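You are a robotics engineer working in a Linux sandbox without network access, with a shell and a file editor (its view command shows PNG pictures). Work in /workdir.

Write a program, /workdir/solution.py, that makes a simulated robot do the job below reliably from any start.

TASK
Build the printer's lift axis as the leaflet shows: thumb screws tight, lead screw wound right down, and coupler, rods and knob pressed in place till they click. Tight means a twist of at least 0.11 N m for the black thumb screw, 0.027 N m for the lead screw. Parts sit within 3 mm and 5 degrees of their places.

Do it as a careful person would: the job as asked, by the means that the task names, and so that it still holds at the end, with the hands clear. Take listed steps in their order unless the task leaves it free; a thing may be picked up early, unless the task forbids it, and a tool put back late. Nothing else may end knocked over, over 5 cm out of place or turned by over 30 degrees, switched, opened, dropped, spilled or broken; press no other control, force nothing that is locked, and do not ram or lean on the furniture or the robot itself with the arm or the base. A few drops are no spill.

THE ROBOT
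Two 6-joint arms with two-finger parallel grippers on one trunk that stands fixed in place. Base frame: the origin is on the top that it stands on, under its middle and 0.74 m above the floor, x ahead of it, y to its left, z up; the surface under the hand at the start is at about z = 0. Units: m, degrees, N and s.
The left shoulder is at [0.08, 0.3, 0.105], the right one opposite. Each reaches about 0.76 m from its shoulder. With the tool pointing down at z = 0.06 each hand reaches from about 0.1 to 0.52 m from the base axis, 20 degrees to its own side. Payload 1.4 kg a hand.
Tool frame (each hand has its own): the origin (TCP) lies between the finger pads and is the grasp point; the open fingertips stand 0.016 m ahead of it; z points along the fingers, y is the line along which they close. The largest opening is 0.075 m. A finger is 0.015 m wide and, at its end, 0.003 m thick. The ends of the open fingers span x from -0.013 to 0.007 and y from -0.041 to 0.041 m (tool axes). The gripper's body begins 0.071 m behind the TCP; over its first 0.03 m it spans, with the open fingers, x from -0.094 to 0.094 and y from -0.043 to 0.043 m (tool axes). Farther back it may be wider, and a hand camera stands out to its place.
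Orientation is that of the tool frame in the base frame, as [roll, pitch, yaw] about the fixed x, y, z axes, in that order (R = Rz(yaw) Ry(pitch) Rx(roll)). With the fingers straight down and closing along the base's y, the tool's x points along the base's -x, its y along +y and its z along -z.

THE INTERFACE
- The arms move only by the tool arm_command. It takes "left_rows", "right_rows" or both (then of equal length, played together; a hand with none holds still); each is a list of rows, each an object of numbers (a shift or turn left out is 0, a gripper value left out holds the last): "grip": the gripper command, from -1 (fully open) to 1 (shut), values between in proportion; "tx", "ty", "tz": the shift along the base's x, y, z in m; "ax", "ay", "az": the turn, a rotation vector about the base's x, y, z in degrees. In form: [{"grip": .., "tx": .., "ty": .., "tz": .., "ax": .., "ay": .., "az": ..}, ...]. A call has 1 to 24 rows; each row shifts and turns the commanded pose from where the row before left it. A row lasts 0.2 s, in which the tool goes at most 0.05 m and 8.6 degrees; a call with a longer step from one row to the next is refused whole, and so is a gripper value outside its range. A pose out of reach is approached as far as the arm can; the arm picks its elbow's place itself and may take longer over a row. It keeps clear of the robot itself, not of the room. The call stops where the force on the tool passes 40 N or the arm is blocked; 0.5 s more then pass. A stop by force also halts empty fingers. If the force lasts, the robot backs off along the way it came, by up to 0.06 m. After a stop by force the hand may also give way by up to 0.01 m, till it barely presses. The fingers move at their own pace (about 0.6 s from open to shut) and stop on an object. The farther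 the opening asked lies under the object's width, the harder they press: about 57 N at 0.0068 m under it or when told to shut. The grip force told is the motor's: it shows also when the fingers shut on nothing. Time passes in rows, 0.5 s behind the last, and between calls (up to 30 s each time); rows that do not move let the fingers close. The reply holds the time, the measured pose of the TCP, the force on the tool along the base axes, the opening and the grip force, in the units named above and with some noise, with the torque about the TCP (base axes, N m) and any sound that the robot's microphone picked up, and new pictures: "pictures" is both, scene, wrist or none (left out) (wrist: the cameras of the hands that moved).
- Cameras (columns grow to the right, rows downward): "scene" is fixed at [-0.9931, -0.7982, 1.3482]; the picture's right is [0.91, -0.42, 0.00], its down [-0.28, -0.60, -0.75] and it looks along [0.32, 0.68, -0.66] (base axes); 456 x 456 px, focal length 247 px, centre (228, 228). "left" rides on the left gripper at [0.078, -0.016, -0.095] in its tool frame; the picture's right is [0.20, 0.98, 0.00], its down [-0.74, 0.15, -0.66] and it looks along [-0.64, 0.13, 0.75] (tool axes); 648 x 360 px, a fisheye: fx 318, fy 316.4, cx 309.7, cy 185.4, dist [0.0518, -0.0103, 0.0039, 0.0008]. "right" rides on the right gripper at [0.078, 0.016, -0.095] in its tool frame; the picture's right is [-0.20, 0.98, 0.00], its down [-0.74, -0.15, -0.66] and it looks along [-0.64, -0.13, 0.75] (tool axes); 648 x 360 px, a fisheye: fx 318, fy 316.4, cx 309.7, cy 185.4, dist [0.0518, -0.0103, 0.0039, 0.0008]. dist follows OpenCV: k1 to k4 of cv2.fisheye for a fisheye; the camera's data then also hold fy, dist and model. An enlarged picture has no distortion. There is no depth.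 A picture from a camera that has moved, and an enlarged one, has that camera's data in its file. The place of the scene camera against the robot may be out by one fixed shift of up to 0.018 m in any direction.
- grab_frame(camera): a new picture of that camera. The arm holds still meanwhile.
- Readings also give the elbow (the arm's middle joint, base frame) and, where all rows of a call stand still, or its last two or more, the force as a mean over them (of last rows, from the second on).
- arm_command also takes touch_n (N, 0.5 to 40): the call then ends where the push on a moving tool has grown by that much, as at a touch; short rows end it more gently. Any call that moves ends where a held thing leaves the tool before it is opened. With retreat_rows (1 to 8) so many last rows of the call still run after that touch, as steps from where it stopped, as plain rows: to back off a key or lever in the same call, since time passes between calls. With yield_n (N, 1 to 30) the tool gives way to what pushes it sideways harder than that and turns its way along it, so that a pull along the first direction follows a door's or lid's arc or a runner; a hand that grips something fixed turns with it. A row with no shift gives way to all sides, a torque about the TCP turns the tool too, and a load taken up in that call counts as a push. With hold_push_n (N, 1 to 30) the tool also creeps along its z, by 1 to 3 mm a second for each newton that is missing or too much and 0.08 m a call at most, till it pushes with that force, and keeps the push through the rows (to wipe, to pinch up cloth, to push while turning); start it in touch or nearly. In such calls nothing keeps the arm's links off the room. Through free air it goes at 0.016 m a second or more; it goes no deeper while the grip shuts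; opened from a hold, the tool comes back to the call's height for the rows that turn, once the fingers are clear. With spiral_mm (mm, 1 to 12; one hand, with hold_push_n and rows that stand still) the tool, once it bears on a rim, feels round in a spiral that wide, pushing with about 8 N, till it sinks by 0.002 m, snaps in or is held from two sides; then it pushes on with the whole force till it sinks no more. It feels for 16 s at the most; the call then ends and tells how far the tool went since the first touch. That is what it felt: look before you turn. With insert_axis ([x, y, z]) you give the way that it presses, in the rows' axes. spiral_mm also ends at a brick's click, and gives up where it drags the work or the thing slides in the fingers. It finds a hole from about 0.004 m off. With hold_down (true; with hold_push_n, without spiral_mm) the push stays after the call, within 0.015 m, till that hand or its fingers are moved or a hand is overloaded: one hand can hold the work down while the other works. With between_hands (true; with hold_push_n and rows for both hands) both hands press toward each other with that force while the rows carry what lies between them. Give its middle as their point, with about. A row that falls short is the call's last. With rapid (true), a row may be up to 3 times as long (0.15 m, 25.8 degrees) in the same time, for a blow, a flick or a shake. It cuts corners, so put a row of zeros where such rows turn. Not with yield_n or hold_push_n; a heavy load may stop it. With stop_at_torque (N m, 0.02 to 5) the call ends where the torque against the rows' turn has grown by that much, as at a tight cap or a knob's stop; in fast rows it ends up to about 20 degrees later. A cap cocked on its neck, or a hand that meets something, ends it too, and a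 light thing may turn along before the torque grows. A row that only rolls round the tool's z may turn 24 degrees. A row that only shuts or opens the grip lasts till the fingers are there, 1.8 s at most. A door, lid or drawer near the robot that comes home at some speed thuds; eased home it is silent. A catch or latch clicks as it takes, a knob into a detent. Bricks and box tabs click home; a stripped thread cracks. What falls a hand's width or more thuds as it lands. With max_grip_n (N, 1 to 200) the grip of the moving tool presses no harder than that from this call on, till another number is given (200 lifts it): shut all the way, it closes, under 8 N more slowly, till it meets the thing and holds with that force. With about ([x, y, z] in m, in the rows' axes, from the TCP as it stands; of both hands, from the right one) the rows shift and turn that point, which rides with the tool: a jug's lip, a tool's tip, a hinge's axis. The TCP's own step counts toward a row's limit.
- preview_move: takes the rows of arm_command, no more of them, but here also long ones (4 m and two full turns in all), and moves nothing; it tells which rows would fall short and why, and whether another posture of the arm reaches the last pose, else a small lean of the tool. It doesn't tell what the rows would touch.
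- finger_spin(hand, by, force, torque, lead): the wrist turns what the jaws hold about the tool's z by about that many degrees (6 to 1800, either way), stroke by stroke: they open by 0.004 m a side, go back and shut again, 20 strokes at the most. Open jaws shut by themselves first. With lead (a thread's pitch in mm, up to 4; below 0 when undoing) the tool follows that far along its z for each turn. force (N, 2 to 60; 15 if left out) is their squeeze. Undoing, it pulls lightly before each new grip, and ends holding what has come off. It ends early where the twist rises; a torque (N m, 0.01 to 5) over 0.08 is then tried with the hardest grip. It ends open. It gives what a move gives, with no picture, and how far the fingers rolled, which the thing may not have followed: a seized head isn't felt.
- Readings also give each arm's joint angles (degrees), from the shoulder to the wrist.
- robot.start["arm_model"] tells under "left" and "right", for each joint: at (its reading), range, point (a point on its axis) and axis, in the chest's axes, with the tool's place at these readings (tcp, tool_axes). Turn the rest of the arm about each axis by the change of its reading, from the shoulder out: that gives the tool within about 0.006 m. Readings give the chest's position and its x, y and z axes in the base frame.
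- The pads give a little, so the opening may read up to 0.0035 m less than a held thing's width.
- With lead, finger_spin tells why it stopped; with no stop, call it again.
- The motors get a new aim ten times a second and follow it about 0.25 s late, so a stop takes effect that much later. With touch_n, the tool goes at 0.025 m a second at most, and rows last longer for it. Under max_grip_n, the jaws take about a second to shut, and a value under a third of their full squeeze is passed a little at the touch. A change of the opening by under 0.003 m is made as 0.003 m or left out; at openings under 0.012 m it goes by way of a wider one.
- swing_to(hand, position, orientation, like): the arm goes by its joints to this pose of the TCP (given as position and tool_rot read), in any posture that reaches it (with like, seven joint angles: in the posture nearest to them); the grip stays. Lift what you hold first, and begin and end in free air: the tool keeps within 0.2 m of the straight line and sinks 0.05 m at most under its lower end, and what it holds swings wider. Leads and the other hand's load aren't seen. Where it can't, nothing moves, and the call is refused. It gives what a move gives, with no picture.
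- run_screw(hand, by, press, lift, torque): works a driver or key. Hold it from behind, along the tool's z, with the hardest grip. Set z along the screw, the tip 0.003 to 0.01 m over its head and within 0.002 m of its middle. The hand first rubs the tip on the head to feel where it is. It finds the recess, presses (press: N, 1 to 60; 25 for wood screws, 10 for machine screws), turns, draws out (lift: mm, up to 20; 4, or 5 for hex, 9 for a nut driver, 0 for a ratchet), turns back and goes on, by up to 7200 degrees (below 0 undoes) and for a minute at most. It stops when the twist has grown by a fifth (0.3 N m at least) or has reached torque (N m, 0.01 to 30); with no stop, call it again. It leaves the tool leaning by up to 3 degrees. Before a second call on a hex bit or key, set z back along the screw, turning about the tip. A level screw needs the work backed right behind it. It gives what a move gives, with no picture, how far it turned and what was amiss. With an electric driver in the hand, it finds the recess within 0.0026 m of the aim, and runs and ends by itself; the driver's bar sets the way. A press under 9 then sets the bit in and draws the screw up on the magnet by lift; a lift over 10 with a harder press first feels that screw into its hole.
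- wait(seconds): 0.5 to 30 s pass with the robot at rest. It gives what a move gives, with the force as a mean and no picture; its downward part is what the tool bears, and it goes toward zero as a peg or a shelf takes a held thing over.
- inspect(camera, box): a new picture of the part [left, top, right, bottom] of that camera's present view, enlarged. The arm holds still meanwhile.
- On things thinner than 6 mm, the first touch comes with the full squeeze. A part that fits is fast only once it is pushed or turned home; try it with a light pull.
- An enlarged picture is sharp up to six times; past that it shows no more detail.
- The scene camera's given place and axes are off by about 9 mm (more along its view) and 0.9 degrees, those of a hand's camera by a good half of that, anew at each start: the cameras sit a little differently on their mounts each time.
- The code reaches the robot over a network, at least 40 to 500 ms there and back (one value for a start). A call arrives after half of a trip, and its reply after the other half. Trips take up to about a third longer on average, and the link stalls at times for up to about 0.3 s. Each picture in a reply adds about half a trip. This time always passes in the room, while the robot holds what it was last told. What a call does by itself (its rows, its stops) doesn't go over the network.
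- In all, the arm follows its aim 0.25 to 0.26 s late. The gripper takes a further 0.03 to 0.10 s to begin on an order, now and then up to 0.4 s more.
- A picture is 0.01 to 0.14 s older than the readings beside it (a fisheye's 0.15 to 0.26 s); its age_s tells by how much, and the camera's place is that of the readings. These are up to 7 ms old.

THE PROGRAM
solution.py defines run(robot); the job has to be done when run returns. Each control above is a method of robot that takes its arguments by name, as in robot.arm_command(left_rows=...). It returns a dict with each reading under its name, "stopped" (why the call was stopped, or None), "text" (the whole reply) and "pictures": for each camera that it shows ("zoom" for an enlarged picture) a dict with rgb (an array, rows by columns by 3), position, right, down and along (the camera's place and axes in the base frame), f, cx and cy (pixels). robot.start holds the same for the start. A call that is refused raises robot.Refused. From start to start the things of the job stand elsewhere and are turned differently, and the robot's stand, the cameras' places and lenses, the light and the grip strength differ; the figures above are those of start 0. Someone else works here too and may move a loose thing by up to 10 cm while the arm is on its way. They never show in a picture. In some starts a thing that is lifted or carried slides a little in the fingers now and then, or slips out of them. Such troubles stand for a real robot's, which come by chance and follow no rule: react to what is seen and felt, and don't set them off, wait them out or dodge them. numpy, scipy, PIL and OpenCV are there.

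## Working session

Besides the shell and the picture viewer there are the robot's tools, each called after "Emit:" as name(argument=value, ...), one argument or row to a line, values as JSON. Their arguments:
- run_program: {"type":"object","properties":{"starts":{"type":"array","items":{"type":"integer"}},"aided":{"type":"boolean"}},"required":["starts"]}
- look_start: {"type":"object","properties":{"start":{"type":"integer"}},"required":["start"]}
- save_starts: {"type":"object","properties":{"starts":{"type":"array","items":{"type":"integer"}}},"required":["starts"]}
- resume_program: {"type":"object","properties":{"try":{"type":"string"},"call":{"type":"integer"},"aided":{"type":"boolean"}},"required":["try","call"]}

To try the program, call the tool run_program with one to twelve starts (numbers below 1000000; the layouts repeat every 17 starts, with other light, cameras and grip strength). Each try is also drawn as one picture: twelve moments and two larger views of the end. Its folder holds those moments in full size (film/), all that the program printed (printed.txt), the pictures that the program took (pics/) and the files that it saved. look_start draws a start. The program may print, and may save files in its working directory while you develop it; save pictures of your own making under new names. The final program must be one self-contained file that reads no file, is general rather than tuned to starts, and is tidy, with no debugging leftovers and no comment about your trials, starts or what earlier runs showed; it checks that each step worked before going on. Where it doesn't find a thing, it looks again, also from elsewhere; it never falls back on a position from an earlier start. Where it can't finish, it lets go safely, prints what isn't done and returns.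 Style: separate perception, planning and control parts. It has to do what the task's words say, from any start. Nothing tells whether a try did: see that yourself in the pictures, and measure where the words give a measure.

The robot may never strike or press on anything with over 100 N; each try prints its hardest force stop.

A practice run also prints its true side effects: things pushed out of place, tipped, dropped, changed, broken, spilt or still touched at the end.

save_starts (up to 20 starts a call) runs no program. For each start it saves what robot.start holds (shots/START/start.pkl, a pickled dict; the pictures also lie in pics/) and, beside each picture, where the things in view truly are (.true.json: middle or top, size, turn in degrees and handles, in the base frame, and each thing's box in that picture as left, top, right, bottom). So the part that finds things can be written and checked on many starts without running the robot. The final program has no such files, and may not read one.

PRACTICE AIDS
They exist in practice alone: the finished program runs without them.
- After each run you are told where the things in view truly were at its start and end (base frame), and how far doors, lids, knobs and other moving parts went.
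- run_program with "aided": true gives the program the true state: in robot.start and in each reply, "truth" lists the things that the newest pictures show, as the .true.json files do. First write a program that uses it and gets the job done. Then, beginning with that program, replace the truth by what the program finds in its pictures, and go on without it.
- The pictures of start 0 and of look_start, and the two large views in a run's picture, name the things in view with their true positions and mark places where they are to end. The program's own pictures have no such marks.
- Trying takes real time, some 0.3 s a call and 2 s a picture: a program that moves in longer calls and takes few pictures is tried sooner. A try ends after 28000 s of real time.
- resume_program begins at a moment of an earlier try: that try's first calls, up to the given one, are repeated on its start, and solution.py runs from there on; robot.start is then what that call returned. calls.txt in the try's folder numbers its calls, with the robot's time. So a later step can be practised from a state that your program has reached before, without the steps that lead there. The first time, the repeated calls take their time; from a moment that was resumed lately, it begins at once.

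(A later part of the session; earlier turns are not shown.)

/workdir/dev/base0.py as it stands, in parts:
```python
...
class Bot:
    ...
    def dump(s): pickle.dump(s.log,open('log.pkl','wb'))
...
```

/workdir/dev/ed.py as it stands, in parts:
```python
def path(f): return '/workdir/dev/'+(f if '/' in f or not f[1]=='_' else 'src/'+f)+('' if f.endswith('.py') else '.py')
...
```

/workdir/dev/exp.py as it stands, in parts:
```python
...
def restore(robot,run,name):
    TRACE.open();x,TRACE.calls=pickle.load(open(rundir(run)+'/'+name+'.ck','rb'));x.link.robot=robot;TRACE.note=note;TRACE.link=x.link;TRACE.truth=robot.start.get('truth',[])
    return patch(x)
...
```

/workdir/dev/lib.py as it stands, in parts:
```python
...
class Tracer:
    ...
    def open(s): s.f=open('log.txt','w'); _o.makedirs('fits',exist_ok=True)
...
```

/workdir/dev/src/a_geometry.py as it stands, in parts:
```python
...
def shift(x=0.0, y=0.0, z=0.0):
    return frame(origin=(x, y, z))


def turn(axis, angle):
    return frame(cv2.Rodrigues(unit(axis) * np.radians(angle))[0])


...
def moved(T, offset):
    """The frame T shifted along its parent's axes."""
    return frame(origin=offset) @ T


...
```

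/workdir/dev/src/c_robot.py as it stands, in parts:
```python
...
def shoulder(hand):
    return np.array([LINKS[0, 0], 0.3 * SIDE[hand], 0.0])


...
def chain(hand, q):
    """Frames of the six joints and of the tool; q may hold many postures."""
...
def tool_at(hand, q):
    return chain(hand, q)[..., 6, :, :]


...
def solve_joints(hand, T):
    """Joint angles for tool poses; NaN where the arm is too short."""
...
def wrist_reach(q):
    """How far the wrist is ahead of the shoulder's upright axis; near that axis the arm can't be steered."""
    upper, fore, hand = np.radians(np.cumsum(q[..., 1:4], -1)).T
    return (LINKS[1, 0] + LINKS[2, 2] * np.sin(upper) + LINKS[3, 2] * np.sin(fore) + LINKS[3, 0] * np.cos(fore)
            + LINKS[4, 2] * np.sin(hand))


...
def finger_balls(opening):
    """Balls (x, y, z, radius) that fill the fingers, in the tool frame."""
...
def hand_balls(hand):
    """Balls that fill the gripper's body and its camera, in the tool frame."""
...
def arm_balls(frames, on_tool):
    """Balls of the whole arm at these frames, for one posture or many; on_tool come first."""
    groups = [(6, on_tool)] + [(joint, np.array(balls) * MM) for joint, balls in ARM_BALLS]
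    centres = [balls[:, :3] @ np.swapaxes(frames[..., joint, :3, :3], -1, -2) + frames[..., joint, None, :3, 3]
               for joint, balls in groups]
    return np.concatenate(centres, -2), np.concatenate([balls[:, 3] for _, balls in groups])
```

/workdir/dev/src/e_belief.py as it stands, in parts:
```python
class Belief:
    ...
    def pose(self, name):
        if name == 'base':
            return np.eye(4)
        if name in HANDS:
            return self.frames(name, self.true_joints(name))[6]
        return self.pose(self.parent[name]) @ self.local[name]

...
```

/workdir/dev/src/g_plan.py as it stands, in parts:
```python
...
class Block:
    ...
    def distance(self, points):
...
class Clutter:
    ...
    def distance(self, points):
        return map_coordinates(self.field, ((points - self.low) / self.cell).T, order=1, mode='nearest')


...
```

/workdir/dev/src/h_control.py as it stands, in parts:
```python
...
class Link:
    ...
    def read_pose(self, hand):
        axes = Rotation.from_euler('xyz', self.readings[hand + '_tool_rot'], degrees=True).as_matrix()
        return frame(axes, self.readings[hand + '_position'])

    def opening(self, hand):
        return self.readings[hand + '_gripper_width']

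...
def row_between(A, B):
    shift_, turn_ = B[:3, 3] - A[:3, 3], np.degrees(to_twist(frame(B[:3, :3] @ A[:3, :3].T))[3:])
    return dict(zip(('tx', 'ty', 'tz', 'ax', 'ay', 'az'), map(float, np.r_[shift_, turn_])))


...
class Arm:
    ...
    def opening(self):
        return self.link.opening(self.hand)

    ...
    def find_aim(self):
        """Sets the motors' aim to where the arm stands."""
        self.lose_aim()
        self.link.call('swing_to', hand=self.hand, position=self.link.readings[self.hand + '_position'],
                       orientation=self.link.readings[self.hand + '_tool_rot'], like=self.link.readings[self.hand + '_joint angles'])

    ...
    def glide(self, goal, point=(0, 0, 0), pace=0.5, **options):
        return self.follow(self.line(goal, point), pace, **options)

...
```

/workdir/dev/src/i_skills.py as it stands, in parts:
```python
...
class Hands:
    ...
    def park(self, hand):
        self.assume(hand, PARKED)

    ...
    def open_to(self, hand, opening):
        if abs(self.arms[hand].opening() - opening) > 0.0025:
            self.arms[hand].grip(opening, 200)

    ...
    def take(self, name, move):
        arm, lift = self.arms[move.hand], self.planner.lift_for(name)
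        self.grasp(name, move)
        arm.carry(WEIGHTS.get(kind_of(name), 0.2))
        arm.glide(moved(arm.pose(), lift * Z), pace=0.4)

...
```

```bash
cd /workdir; cat > solution.py <<'E'
import sys; sys.path.insert(0,'/workdir/dev')
from exp import *
@guarded
def run(robot):
    x=restore(robot,'036_start16','0117');x.link.take(robot.start);b=x.belief;h='left';a=x.hands.arms[h]
    on=np.vstack([finger_balls(x.link.opening(h)),hand_balls(h)]);n=len(on)
    def gap(q):
        c,rad=arm_balls(chain(h,q),on);return min((cdist(c[:n],c[n:n+7])-rad[:n,None]-rad[n:n+7]).min(),min((B.distance(c[:n])-rad[:n]).min() for B in TRUNK))
    print(b.reading[h].round(1),gap(b.reading[h]),x.link.opening(h),robot.start['left_position'])
    a.find_aim();a.glide(moved(a.pose(),[0.02,0.02,0.03]));x.hands.park('left');x.hands.open_to(h,0.055);a.find_aim()
    on=np.vstack([finger_balls(0.055),hand_balls(h)])
    rng=np.random.default_rng(0);out=[];here=x.link.read_pose(h);q0=b.reading[h];t0=time.time()
    while len(out)<1500:
        if len(out)%5<4:
            r=rng.uniform(0.06,0.2);an=np.radians(rng.uniform(-90,100));p=shoulder(h)+[r*np.cos(an),r*np.sin(an),rng.uniform(0.02,0.15)]
        else:
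            r=rng.uniform(0.06,0.2);an=np.radians(rng.uniform(-10,80));p=np.array([r*np.cos(an),r*np.sin(an),rng.uniform(0.03,0.2)])
        T=shift(*p)@turn([*rng.normal(size=2),0],rng.uniform(0,45))@turn(Z,rng.uniform(0,360))@DOWN
        q=solve_joints(h,T)
        if np.isnan(q).any() or (q<LOWEST+3).any() or (q>HIGHEST-3).any() or wrist_reach(q)<0.055: continue
        g=gap(q)
        if not -0.005<g<0.045: continue
        for _ in range(40):
            q1=q+rng.uniform([-30,-10,-30,-25,0,0],[30,15,0,0,0,0])
            if (q1>LOWEST+3).all() and (q1<HIGHEST-3).all() and gap(q1)>0.06 and min(gap(u) for u in np.linspace(q1,q,8))>g-0.0001 and min(gap(u) for u in np.linspace(q0,q1,12))>0.05: break
        else: continue
        P=tool_at(h,np.vstack([np.linspace(q0,q1,7)[1:],np.linspace(q1,q,5)[1:]]));P=[here,*P]
        try: r=robot.preview_move(left_rows=[row_between(A,B) for A,B in zip(P,P[1:])])
        except robot.Refused as e: r={'text':'REF '+str(e)}
        out.append((q,g,r['text'],q1))
    pickle.dump(out,open('prev.pkl','wb'));print(time.time()-t0)
E
```

```text
(no output)
```

Emit:
resume_program(
  try="036_start16",
  call=118,
)

```text
start 16: the program ran to its end; ended at 333 s after 1505 calls; force stops 0; side effects: none; picture: runs/041_start16/film.png
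truly, at the start (base frame, m): axis foot middle [0.219, 0.089, 0.023], turned -162.0 degrees; motor strap middle [0.352, 0.25, 0.004], turned -70.0 degrees; stop sleeve middle [0.327, -0.09, 0.03], turned -162.0 degrees; brass bushing middle [0.385, 0.102, 0.012], turned -127.0 degrees; stop sleeve middle [0.301, 0.378, 0.03], turned -69.0 degrees; brass bushing middle [0.407, 0.184, 0.012], turned -72.0 degrees; lift carriage middle [0.323, -0.183, 0.01], turned -24.0 degrees; top block middle [0.205, -0.094, 0.009], turned 109.0 degrees; black thumb screw middle [0.455, -0.169, 0.009], turned -60.0 degrees; guide rod middle [0.412, -0.036, 0.09], turned 90.0 degrees; black thumb screw middle [0.446, -0.259, 0.009], turned -146.0 degrees; guide rod middle [0.412, -0.078, 0.09], turned 90.0 degrees; shaft coupler middle [0.279, 0.23, 0.01], turned 37.0 degrees; lead screw middle [0.412, -0.12, 0.073], turned 90.0 degrees; jog knob middle [0.456, 0.167, 0.009], turned -62.0 degrees; filament drive wheel middle [0.38, 0.472, 0.009], turned 90.0 degrees
truly, at the end (base frame, m): axis foot middle [0.219, 0.089, 0.023], turned -162.0 degrees; motor strap middle [0.352, 0.25, 0.004], turned -70.0 degrees; brass bushing middle [0.385, 0.102, 0.012], turned -127.0 degrees; stop sleeve middle [0.301, 0.378, 0.03], turned -69.0 degrees; brass bushing middle [0.407, 0.184, 0.012], turned -72.0 degrees; lift carriage middle [0.323, -0.183, 0.01], turned -24.0 degrees; top block middle [0.205, -0.094, 0.009], turned 109.0 degrees; black thumb screw middle [0.455, -0.169, 0.009], turned -60.0 degrees; guide rod middle [0.412, -0.036, 0.09], turned 90.0 degrees; black thumb screw middle [0.446, -0.259, 0.009], turned -146.0 degrees; guide rod middle [0.412, -0.078, 0.09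], turned 90.0 degrees; shaft coupler middle [0.279, 0.23, 0.01], turned 37.0 degrees; lead screw middle [0.412, -0.12, 0.073], turned 90.0 degrees; jog knob middle [0.456, 0.167, 0.009], turned -62.0 degrees; output carrier middle [0.247, 0.485, 0.018], turned -105.0 degrees; output bearing middle [0.317, 0.472, 0.004], turned 90.0 degrees
[ 75.6  -1.5 125.5  76.1   9.4 -13.1] 0.03148755080237598 0.0749 [0.1277, 0.4148, 0.0743]
149.21535444259644
```

```bash
cd /workdir/dev; wc -l src/*; ls ../runs | tail -20
```

```text
   137 src/a_geometry.py
   118 src/b_shapes.py
   137 src/b_tparts.py
   172 src/c_robot.py
   264 src/d_edges.py
   169 src/e_belief.py
   300 src/f_eyes.py
   138 src/f_map.py
   192 src/g_plan.py
   334 src/g_tgrasp.py
   197 src/h_control.py
   442 src/i_skills.py
   262 src/j_find.py
   205 src/j_job.py
  3067 total
031_start3
032_start3
033_start16
034_start0
034_start16
034_start6
034_start7
035_start16
036_start16
036_start3
036_start6
036_start7
037_start23
037_start25
037_start30
037_start42
038_start7
039_start7
040_start7
041_start16
```

```bash
cd /workdir/dev; cat src/a_geometry.py src/c_robot.py
```

```text
"""Builds the printer's lift axis with two arms, guided by the wrist cameras.

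Parts of the program: geometry, models of the parts and the robot, perception,
planning, control, and the steps of the leaflet. Lengths are in m, angles in degrees.
"""
import copy
import itertools

import cv2
import numpy as np
from scipy.ndimage import distance_transform_edt, map_coordinates
from scipy.sparse.csgraph import dijkstra
from scipy.spatial import ConvexHull
from scipy.spatial.distance import cdist
from scipy.spatial.transform import Rotation

# ======================================================================================
# Geometry
# ======================================================================================

MM = 0.001
X, Y, Z = np.eye(3)


def unit(v):
    v = np.asarray(v, float)
    return v / np.maximum(np.linalg.norm(v, axis=-1, keepdims=True), 1e-12)


def norm(v):
    return float(np.linalg.norm(v))


def wrap(angle, period=360.0):
    return (angle + period / 2) % period - period / 2


def heading(v):
    return float(np.degrees(np.arctan2(v[1], v[0])))


def angle_between(a, b):
    return float(np.degrees(np.arccos(np.clip(unit(a) @ unit(b), -1, 1))))


def frame(rotation=None, origin=None):
    T = np.eye(4)
    if rotation is not None:
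        T[:3, :3] = rotation
    if origin is not None:
        T[:3, 3] = origin
    return T


def shift(x=0.0, y=0.0, z=0.0):
    return frame(origin=(x, y, z))


def turn(axis, angle):
    return frame(cv2.Rodrigues(unit(axis) * np.radians(angle))[0])


def inverse(T):
    return frame(T[:3, :3].T, -T[:3, :3].T @ T[:3, 3])


def apply(T, points):
    return np.asarray(points, float) @ T[:3, :3].T + T[:3, 3]


def from_twist(d):
    """A frame from a shift and a rotation vector in radians."""
    return frame(cv2.Rodrigues(np.asarray(d[3:6], float))[0], d[:3])


def to_twist(T):
    R = T[:3, :3]
    w = np.array([R[2, 1] - R[1, 2], R[0, 2] - R[2, 0], R[1, 0] - R[0, 1]]) / 2
    cos = (R[0, 0] + R[1, 1] + R[2, 2] - 1) / 2
    if cos < -0.9:
        w = Rotation.from_matrix(R).as_rotvec()
    else:
        sin = np.sqrt(w @ w)
        w = w * (np.arctan2(sin, cos) / sin if sin > 1e-9 else 1.0)
    return np.concatenate([T[:3, 3], w])


def skew(v):
    return np.array([[0, -v[2], v[1]], [v[2], 0, -v[0]], [-v[1], v[0], 0.0]])


def adjoint(T):
    """Carries a twist from the axes of T into those of its parent."""
    A = np.zeros((6, 6))
    A[:3, :3] = A[3:, 3:] = T[:3, :3]
    A[:3, 3:] = skew(T[:3, 3]) @ T[:3, :3]
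    return A


def spread(shifts, turns, about=(0, 0, 0)):
    """Covariance of a twist from its standard deviations in mm and in degrees about a point."""
    root = adjoint(shift(*about)) * np.r_[np.broadcast_to(shifts, 3) * MM, np.radians(np.broadcast_to(turns, 3))]
    return root @ root.T


def carried(T, covariance):
    """The covariance of a twist of T, in the axes of its parent."""
    return adjoint(T) @ covariance @ adjoint(T).T


def on_table(x, y, yaw=0.0, z=0.0):
    return shift(x, y, z) @ turn(Z, yaw)


def yaw_of(T):
    return heading(T[:3, 0])


def lean_of(T):
    return angle_between(T[:3, 2], Z)


def moved(T, offset):
    """The frame T shifted along its parent's axes."""
    return frame(origin=offset) @ T


def between(A, B, share):
    """The frame that lies so far along the straight way from A to B."""
    return A @ from_twist(to_twist(inverse(A) @ B) * share)


def upright(T):
    """The frame T swung about its origin till its z points straight up."""
    axis = np.cross(T[:3, 2], Z)
    swing = turn(axis, lean_of(T)) if norm(axis) > 1e-9 else np.eye(4)
    return frame(swing[:3, :3] @ T[:3, :3], T[:3, 3])


# ======================================================================================
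# Model of the robot
# ======================================================================================

HANDS = ('left', 'right')
SIDE = {'left': 1, 'right': -1}
OTHER = {'left': 'right', 'right': 'left'}
LINKS = np.array([[0.06, 0, 0.064], [0.02, 0, 0.041], [0, 0, 0.264], [-0.06, 0, 0.245],
                  [0, 0, 0.074], [0, 0, 0.035], [0.044, 0, 0.1314]])
JOINT_AXES = (2, 1, 1, 1, 0, 2)
LOWEST = np.array([-148.0, -88, 25, -88, -88, -118])
HIGHEST = np.array([173.0, 118, 175, 88, 88, 118])
DOWN = frame(np.diag([-1.0, 1.0, -1.0]))
FULL_OPENING = 0.0748
PINCH = np.array([-1.0, 0.0, 9.0]) * MM
STIFFNESS = np.radians([80.0, 80, 80, 10, 10, 10])


def camera_of(hand):
    return hand + ' camera'


def shoulder(hand):
    return np.array([LINKS[0, 0], 0.3 * SIDE[hand], 0.0])


def joints_of(hand, reported):
    """The six joint angles of the model from the seven of a reading."""
    q = np.array(reported, float)[[0, 1, 3, 4, 5, 6]] - [0, 0, 0, 0, 90, 0]
    return q * [-SIDE[hand], 1, 1, 1, -SIDE[hand], -SIDE[hand]]


def chain(hand, q):
    """Frames of the six joints and of the tool; q may hold many postures."""
    q = np.radians(q)
    frames = np.zeros(q.shape[:-1] + (7, 4, 4))
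    frames[..., range(4), range(4)] = 1
    frames[..., :3, 3] = LINKS
    frames[..., 0, 1, 3] = shoulder(hand)[1]
    for j, axis in enumerate(JOINT_AXES):
        a, b = (axis + 1) % 3, (axis + 2) % 3
        frames[..., j, a, a] = frames[..., j, b, b] = np.cos(q[..., j])
        frames[..., j, b, a] = np.sin(q[..., j])
        frames[..., j, a, b] = -frames[..., j, b, a]
    for j in range(1, 7):
        frames[..., j, :, :] = frames[..., j - 1, :, :] @ frames[..., j, :, :]
    return frames


def tool_at(hand, q):
    return chain(hand, q)[..., 6, :, :]


def joint_twists(frames):
    """How each joint (columns) moves the tool, as twists in the base frame."""
    axes = np.array([frames[j, :3, axis] for j, axis in enumerate(JOINT_AXES)])
    return np.c_[np.cross(frames[:6, :3, 3], axes), axes].T


def solve_joints(hand, T):
    """Joint angles for tool poses; NaN where the arm is too short."""
    R = T[..., :3, :3]
    wrist = T[..., :3, 3] - R @ (LINKS[5] + LINKS[6]) - shoulder(hand)
    base = np.arctan2(wrist[..., 1], wrist[..., 0])
    cos, sin = np.cos(base)[..., None], np.sin(base)[..., None]
    ahead, aside = cos * R[..., 0, :] + sin * R[..., 1, :], cos * R[..., 1, :] - sin * R[..., 0, :]
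    pitch = np.arctan2(ahead[..., 2], R[..., 2, 2]) % (2 * np.pi)
    u = np.hypot(wrist[..., 0], wrist[..., 1]) - LINKS[1, 0] - LINKS[4, 2] * np.sin(pitch)
    v = wrist[..., 2] - LINKS[0, 2] - LINKS[1, 2] - LINKS[4, 2] * np.cos(pitch)
    upper, fore = LINKS[2, 2], norm(LINKS[3])
    bend = (u * u + v * v - upper ** 2 - fore ** 2) / (2 * upper * fore)
    bend = np.arccos(np.where(np.abs(bend) < 1, bend, np.nan))
    lift = np.arctan2(u, v) - np.arctan2(fore * np.sin(bend), upper + fore * np.cos(bend))
    elbow = bend + np.arctan2(-LINKS[3, 0], LINKS[3, 2])
    return np.degrees(np.stack([base, lift, elbow, pitch - lift - elbow,
                                -np.arcsin(np.clip(aside[..., 2], -1, 1)),
                                np.arctan2(aside[..., 0], aside[..., 1])], -1))


def wrist_reach(q):
    """How far the wrist is ahead of the shoulder's upright axis; near that axis the arm can't be steered."""
    upper, fore, hand = np.radians(np.cumsum(q[..., 1:4], -1)).T
    return (LINKS[1, 0] + LINKS[2, 2] * np.sin(upper) + LINKS[3, 2] * np.sin(fore) + LINKS[3, 0] * np.cos(fore)
            + LINKS[4, 2] * np.sin(hand))


def weight_torques(frames, weights):
    """What weights (last joint that carries it, place, N) put on each joint, in N m."""
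    torques = np.zeros(frames.shape[:-3] + (6,))
    for j, axis in enumerate(JOINT_AXES):
        lever = sum(np.asarray(weight)[..., None] * (place - frames[..., j, :3, 3])
                    for joint, place, weight in weights if joint >= j)
        direction = frames[..., j, :3, axis]
        torques[..., j] = direction[..., 1] * lever[..., 0] - direction[..., 0] * lever[..., 1]
    return torques


def load_torques(frames, load):
    return weight_torques(frames, [(5, frames[..., 6, :3, :] @ np.r_[PINCH, 1], load)])


def gravity_torques(frames, load):
    at = frames[..., :3, 3]
    links = [(j, (at[..., j, :] + at[..., j + 1, :]) / 2, weight) for j, weight in ((1, 12.8), (2, 9.8), (3, 4.6))]
    return weight_torques(frames, links + [(4, at[..., 5, :], 3.6), (5, frames[..., 6, :3, :] @ [-0.04, 0, -0.09, 1], 6.9)]
                          ) + load_torques(frames, load)


def yielding(hand, q, load):
    """How far the soft joints give way to a downward force between the fingers, in degrees."""
    return load_torques(chain(hand, q), load) / STIFFNESS


def strongest_push(hand, q):
    """The downward push, in N, beyond which the motors' aim lies so far ahead that the arm counts as blocked."""
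    give = tool_at(hand, q + yielding(hand, q, 1.0)) - tool_at(hand, q)
    return 0.085 / np.linalg.norm(give[..., :3, 3], axis=-1)


# A finger's cross-sections in mm: z, far edge in x, and outer face from the pad's plane.
FINGER_SECTIONS = np.array([[16.6, -7.0, 2.9], [-9.3, -31.0, 7.5], [-47.7, -70.0, 23.6], [-58.0, -92.0, 23.6]])
FINGER_FACE = 5.0


def finger_corners(opening, side, sections):
    return MM * np.array([[x, side * (y + opening / 2 / MM), z] for z, far, outer in sections
                          for x in (far, FINGER_FACE) for y in (0.0, outer)])


def finger_bodies(opening):
    return [Hull(finger_corners(opening, side, FINGER_SECTIONS[i:i + 2]), 'finger')
            for side in (-1, 1) for i in range(len(FINGER_SECTIONS) - 1)]


def finger_balls(opening):
    """Balls (x, y, z, radius) that fill the fingers, in the tool frame."""
    balls = []
    for z, count in ((14.6, 3), (9, 3), (2, 4), (-6, 4), (-15, 4), (-26, 4), (-39, 4), (-54, 5)):
        far, outer = (np.interp(-z, -FINGER_SECTIONS[:, 0], FINGER_SECTIONS[:, k]) for k in (1, 2))
        radius = max(2.0, outer / 2)
        for x in np.linspace(far + 0.8 * radius, FINGER_FACE - 0.8 * radius, count):
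            balls += [(x, side * (opening / 2 / MM + outer / 2), z, radius) for side in (-1, 1)]
    heels = [(-86, side * (opening / 2 / MM + y), -58, 9) for side in (-1, 1) for y in (6, 18)]
    return np.array(balls + heels) * MM


def hand_balls(hand):
    """Balls that fill the gripper's body and its camera, in the tool frame."""
    aside = -16 * SIDE[hand]
    rails = [(x, y, -79, 14) for x in (-82, -58, -32, -6) for y in (-34, 34)]
    racks = [(x, y, -71, 14) for x in (-82, -63, -44, -25, -6) for y in (-18, 0, 18)]
    body = [(-44, 0, z, 36) for z in (-112, -145, -180)]
    camera = [(x, aside * (x + 44) / 129, 0.1 * x - 114, 10) for x in (2, 20, 38, 56)] + [(85, aside, -103, 22)]
    return np.array(racks + rails + body + camera) * MM


# Balls that fill the arm: the joint whose frame they ride in, and (x, y, z, radius) in mm.
ARM_BALLS = [(0, [(0, 0, -30, 42), (20, -15, 41, 40), (20, 15, 41, 40)]),
             (1, [(0, 0, z, 38) for z in (50, 100, 150, 205)] + [(0, 0, 264, 42)]),
             (2, [(-60, 0, z, 40) for z in (30, 100, 170, 245)]),
             (3, [(-55, 0, 30, 36), (-62, 0, 74, 40)])]
BELOW_ELBOW = 7


def arm_balls(frames, on_tool):
    """Balls of the whole arm at these frames, for one posture or many; on_tool come first."""
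    groups = [(6, on_tool)] + [(joint, np.array(balls) * MM) for joint, balls in ARM_BALLS]
    centres = [balls[:, :3] @ np.swapaxes(frames[..., joint, :3, :3], -1, -2) + frames[..., joint, None, :3, 3]
               for joint, balls in groups]
    return np.concatenate(centres, -2), np.concatenate([balls[:, 3] for _, balls in groups])
```

```bash
cd /workdir/dev; cat src/g_plan.py
```

```text
# ======================================================================================
# Planning
# ======================================================================================

class Block:
    """A box or an upright cylinder (in its own frame) that the arms keep clear of."""

    def __init__(self, pose, half, is_round=False):
        self.pose, self.half, self.is_round = pose, np.array(half, float), is_round
        self.extent = np.abs(pose[:3, :3]) @ self.half

    def distance(self, points):
        over = np.abs((points - self.pose[:3, 3]) @ self.pose[:3, :3])
        if self.is_round:
            over = np.c_[np.hypot(over[:, 0], over[:, 1]) - self.half[0], over[:, 2] - self.half[2]]
        else:
            over -= self.half
        return np.sqrt((np.maximum(over, 0) ** 2).sum(1)) + np.minimum(over.max(1), 0)


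class Clutter:
    """All that stands on the table beside the known parts, from its height on each cell of a map."""

    def __init__(self, table):
        self.cell, self.ground = 2 * table.CELL, table.grid[1::2, 1::2] - table.CELL / 2
        self.heights = cv2.dilate(table.heights(), np.ones((2, 2)))[1::2, 1::2]
        self.low, self.levels = np.r_[self.ground[0, 0], 0.0], np.arange(0, 0.33, self.cell)
        self.extent = (np.r_[self.heights.shape, len(self.levels)] - 1) * self.cell / 2
        self.pose = shift(*self.low + self.extent)
        self.erase(TRUNK, 0.03)

    def erase(self, blocks, margin):
        """Takes the cells under and round known things out of the clutter."""
        ground = np.c_[self.ground.reshape(-1, 2), np.zeros(self.heights.size)]
        self.heights[np.min([block.distance(ground) for block in blocks], 0).reshape(self.heights.shape) < margin] = 0
        self.field = distance_transform_edt(self.heights[..., None] <= self.levels) * self.cell - self.cell / 2

    def distance(self, points):
        return map_coordinates(self.field, ((points - self.low) / self.cell).T, order=1, mode='nearest')


def blocks_of(name, pose):
    found = []
    for solid in shape_of(name):
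        low, high = bounds([solid])
        found.append(Block(pose @ shift(*(low + high) / 2), (high - low) / 2, solid.circle is not None))
    return found


TRUNK = [Block(shift(0, 0, 0.25), (0.042, 0.042, 0.25), True),
         Block(np.eye(4), (0.062, 0.062, 0.015), True),
         *(Block(shift(*shoulder(hand)), (0.044, 0.044, 0.064), True) for hand in HANDS),
         *(Block(shift(*shoulder(hand)), (0.038, 0.102, 0.012)) for hand in HANDS)]
WIDE_BERTH = 0.03
OWN_BERTH = np.array([14, 14, 14, 6, 6, 6, 6]) * MM


def gaps(centres, radii, blocks):
    """How far each ball is from the table and the blocks, up to a wide berth."""
    points, radius = centres.reshape(-1, 3), np.broadcast_to(radii, centres.shape[:-1]).ravel()
    gap = np.minimum(points[:, 2] - radius, WIDE_BERTH)
    if len(points):
        reach = radius + WIDE_BERTH
        low, high = (points - reach[:, None]).T.copy(), (points + reach[:, None]).T.copy()
        least, most = low.min(1), high.max(1)
        for block in blocks:
            a, b = block.pose[:3, 3] - block.extent, block.pose[:3, 3] + block.extent
            if (b > least).all() and (a < most).all():
                near = np.flatnonzero((low[2] < b[2]) & (low[0] < b[0]) & (high[0] > a[0])
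                                      & (low[1] < b[1]) & (high[1] > a[1]))
                gap[near] = np.minimum(gap[near], block.distance(points[near]) - radius[near])
    return gap.reshape(centres.shape[:-1])


def body_balls(belief, hand, q, opening):
    """Balls of an arm at one or more postures, as the other arm must avoid them."""
    fingers = finger_balls(opening)
    centres, radii = arm_balls(belief.links(hand, q), np.vstack([fingers[-26:], fingers[:20:3], hand_balls(hand)]))
    return centres.reshape(-1, 3), np.broadcast_to(radii, centres.shape[:-1]).ravel()


class Space:
    """The room as one arm meets it, with its fingers at some opening and perhaps a part in them."""

    def __init__(self, belief, hand, blocks, opening, cargo=None, other=None):
        self.belief, self.hand, self.blocks, self.other = belief, hand, blocks + TRUNK, other
        self.fingers = finger_balls(opening)
        self.on_tool = np.vstack([self.fingers, hand_balls(hand)] + ([] if cargo is None else [cargo]))

    def slack(self, q):
        """Degrees left to the nearest joint limit; negative beyond it."""
        reading = q - self.belief.errors[self.hand][0]
        return np.nan_to_num(np.minimum(reading - LOWEST, HIGHEST - reading).min(-1), nan=-90.0)

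    def clearance(self, q):
        """The least gap between the arm and anything else, for each posture. The body needs more."""
        q = np.atleast_2d(q)
        centres, radii = arm_balls(self.belief.links(self.hand, q), self.on_tool)
        count = len(self.on_tool)
        moving = np.r_[:count, count + BELOW_ELBOW:len(radii)]
        gap = gaps(centres[:, moving], radii[moving], self.blocks).min(1)
        gap = np.minimum(gap, wrist_reach(q) - 0.055)
        coarse = np.r_[:len(self.fingers):5, len(self.fingers):count]
        own = count + np.arange(BELOW_ELBOW)
        apart = np.linalg.norm(centres[:, coarse, None] - centres[:, None, own], axis=-1)
        gap = np.minimum(gap, (apart - radii[coarse, None] - radii[own] - OWN_BERTH).min((1, 2)))
        if self.other is not None:
            mine = np.r_[coarse, count + BELOW_ELBOW - 2:len(radii)]
            apart = cdist(centres[:, mine].reshape(-1, 3), self.other[0]) - self.other[1]
            gap = np.minimum(gap, (apart.min(1).reshape(len(q), -1) - radii[mine]).min(1) - 0.02)
        return gap

    def ill_luck(self, q):
        """A cost for postures like those at which something has just gone wrong."""
        away = np.linalg.norm((q[:, None] - np.reshape(self.belief.unlucky[self.hand], (-1, 6))) * JOINT_SWEEP, axis=-1)
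        return 0.8 * np.exp(-(away / 0.07) ** 2).sum(1)

    def postures(self, poses, least_slack=2.0):
        """Joint angles and clearance for tool poses; the clearance is -1 out of reach."""
        q = self.belief.solve(self.hand, poses)
        gap = np.full(q.shape[:-1], -1.0)
        reachable = self.slack(q) >= least_slack
        if reachable.any():
            chosen = q[reachable]
            gap[reachable] = np.concatenate([self.clearance(chosen[i:i + 400]) for i in range(0, len(chosen), 400)])
        return q, gap

    def route(self, start, goal, berth=0.018):
        """Postures that lead from start to goal in straight legs of the joints, or None.

        The way keeps a berth from all things, but near its ends only as much as these have."""
        rng, nodes = np.random.default_rng(0), np.array([start, goal])
        at_ends, blocked, free = self.clearance(nodes) - 0.002, set(), set()

        def clear(q):
            away = cdist(q * JOINT_SWEEP, np.array([start, goal]) * JOINT_SWEEP)
            needed = (at_ends + np.maximum(0, 0.2 * away - 0.008)).min(1)
            return self.clearance(q) >= np.minimum(berth, needed)

        for count in (0, 30, 90, 200):
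            stones = self.stepping_stones(start, goal, count, rng)
            nodes = np.vstack([nodes, stones[clear(stones)]]) if len(stones) else nodes
            lengths = cdist(nodes * JOINT_SWEEP, nodes * JOINT_SWEEP) + 0.03
            for a, b in blocked:
                lengths[a, b] = lengths[b, a] = 0
            for _ in range(200):
                before, way = dijkstra(lengths, indices=1, return_predecessors=True)[1], [0]
                if before[0] < 0:
                    break
                while way[-1] != 1:
                    way.append(before[way[-1]])
                for a, b in zip(way, way[1:]):
                    if (a, b) not in free and not clear(np.linspace(nodes[a], nodes[b], int(lengths[a, b] / 0.012))).all():
                        blocked.add((a, b))
                        lengths[a, b] = lengths[b, a] = 0
                        break
                    free.add((a, b))
                else:
                    return nodes[way[1:]]
        return None

    def stepping_stones(self, start, goal, count, rng):
        """Postures between two others and above them, and some a little way from either."""
        if not count:
            return np.zeros((0, 6))
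        share = np.clip(rng.uniform(-0.4, 1.4, (count, 1)), 0, 1)
        lifted = rng.uniform([-25, -50, -40, -45, -20, -25], [25, 5, 25, 20, 20, 25], (count, 6))
        q = start + share * (goal - start) + lifted * rng.uniform(0.2, 1.2, (count, 1))
        near = []
        for T in self.belief.frames(self.hand, np.array([start, goal]))[:, 6]:
            near += [moved(T, rise * Z) for rise in (0.03, 0.06, 0.1) if count < 50]
            for back, aside, tilt in rng.uniform([0, -0.08, -25], [0.08, 0.03, 25], (count // 6, 3)):
                near.append(T @ shift(aside, 0, -back) @ turn(Y, tilt))
        q = np.vstack([q, self.belief.solve(self.hand, np.array(near))])
        return q[self.slack(q) > 2]


JOINT_SWEEP = np.radians([0.35, 0.4, 0.38, 0.27, 0.2, 0.14])


def viewing_poses(mount, target, distances, elevations, rolls, asides):
    """Tool poses whose camera sees the target from these places, past the fingertips and so many degrees aside."""
    grids = np.meshgrid(distances, elevations, np.arange(0, 360, 12), rolls, (8, 17), asides)
    d, elevation, azimuth, roll, past, aside = (grid.ravel() for grid in grids)
    sight = Rotation.from_euler('ZYX', np.c_[azimuth, elevation, roll], degrees=True)
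    axis = sight * Rotation.from_euler('YZ', np.c_[-past, aside], degrees=True)
    camera = np.tile(np.eye(4), (len(d), 1, 1))
    camera[:, :3, :3] = axis.as_matrix() @ np.c_[Y, Z, X]
    camera[:, :3, 3] = target - d[:, None] * sight.apply(X)
    return camera @ inverse(mount)
```

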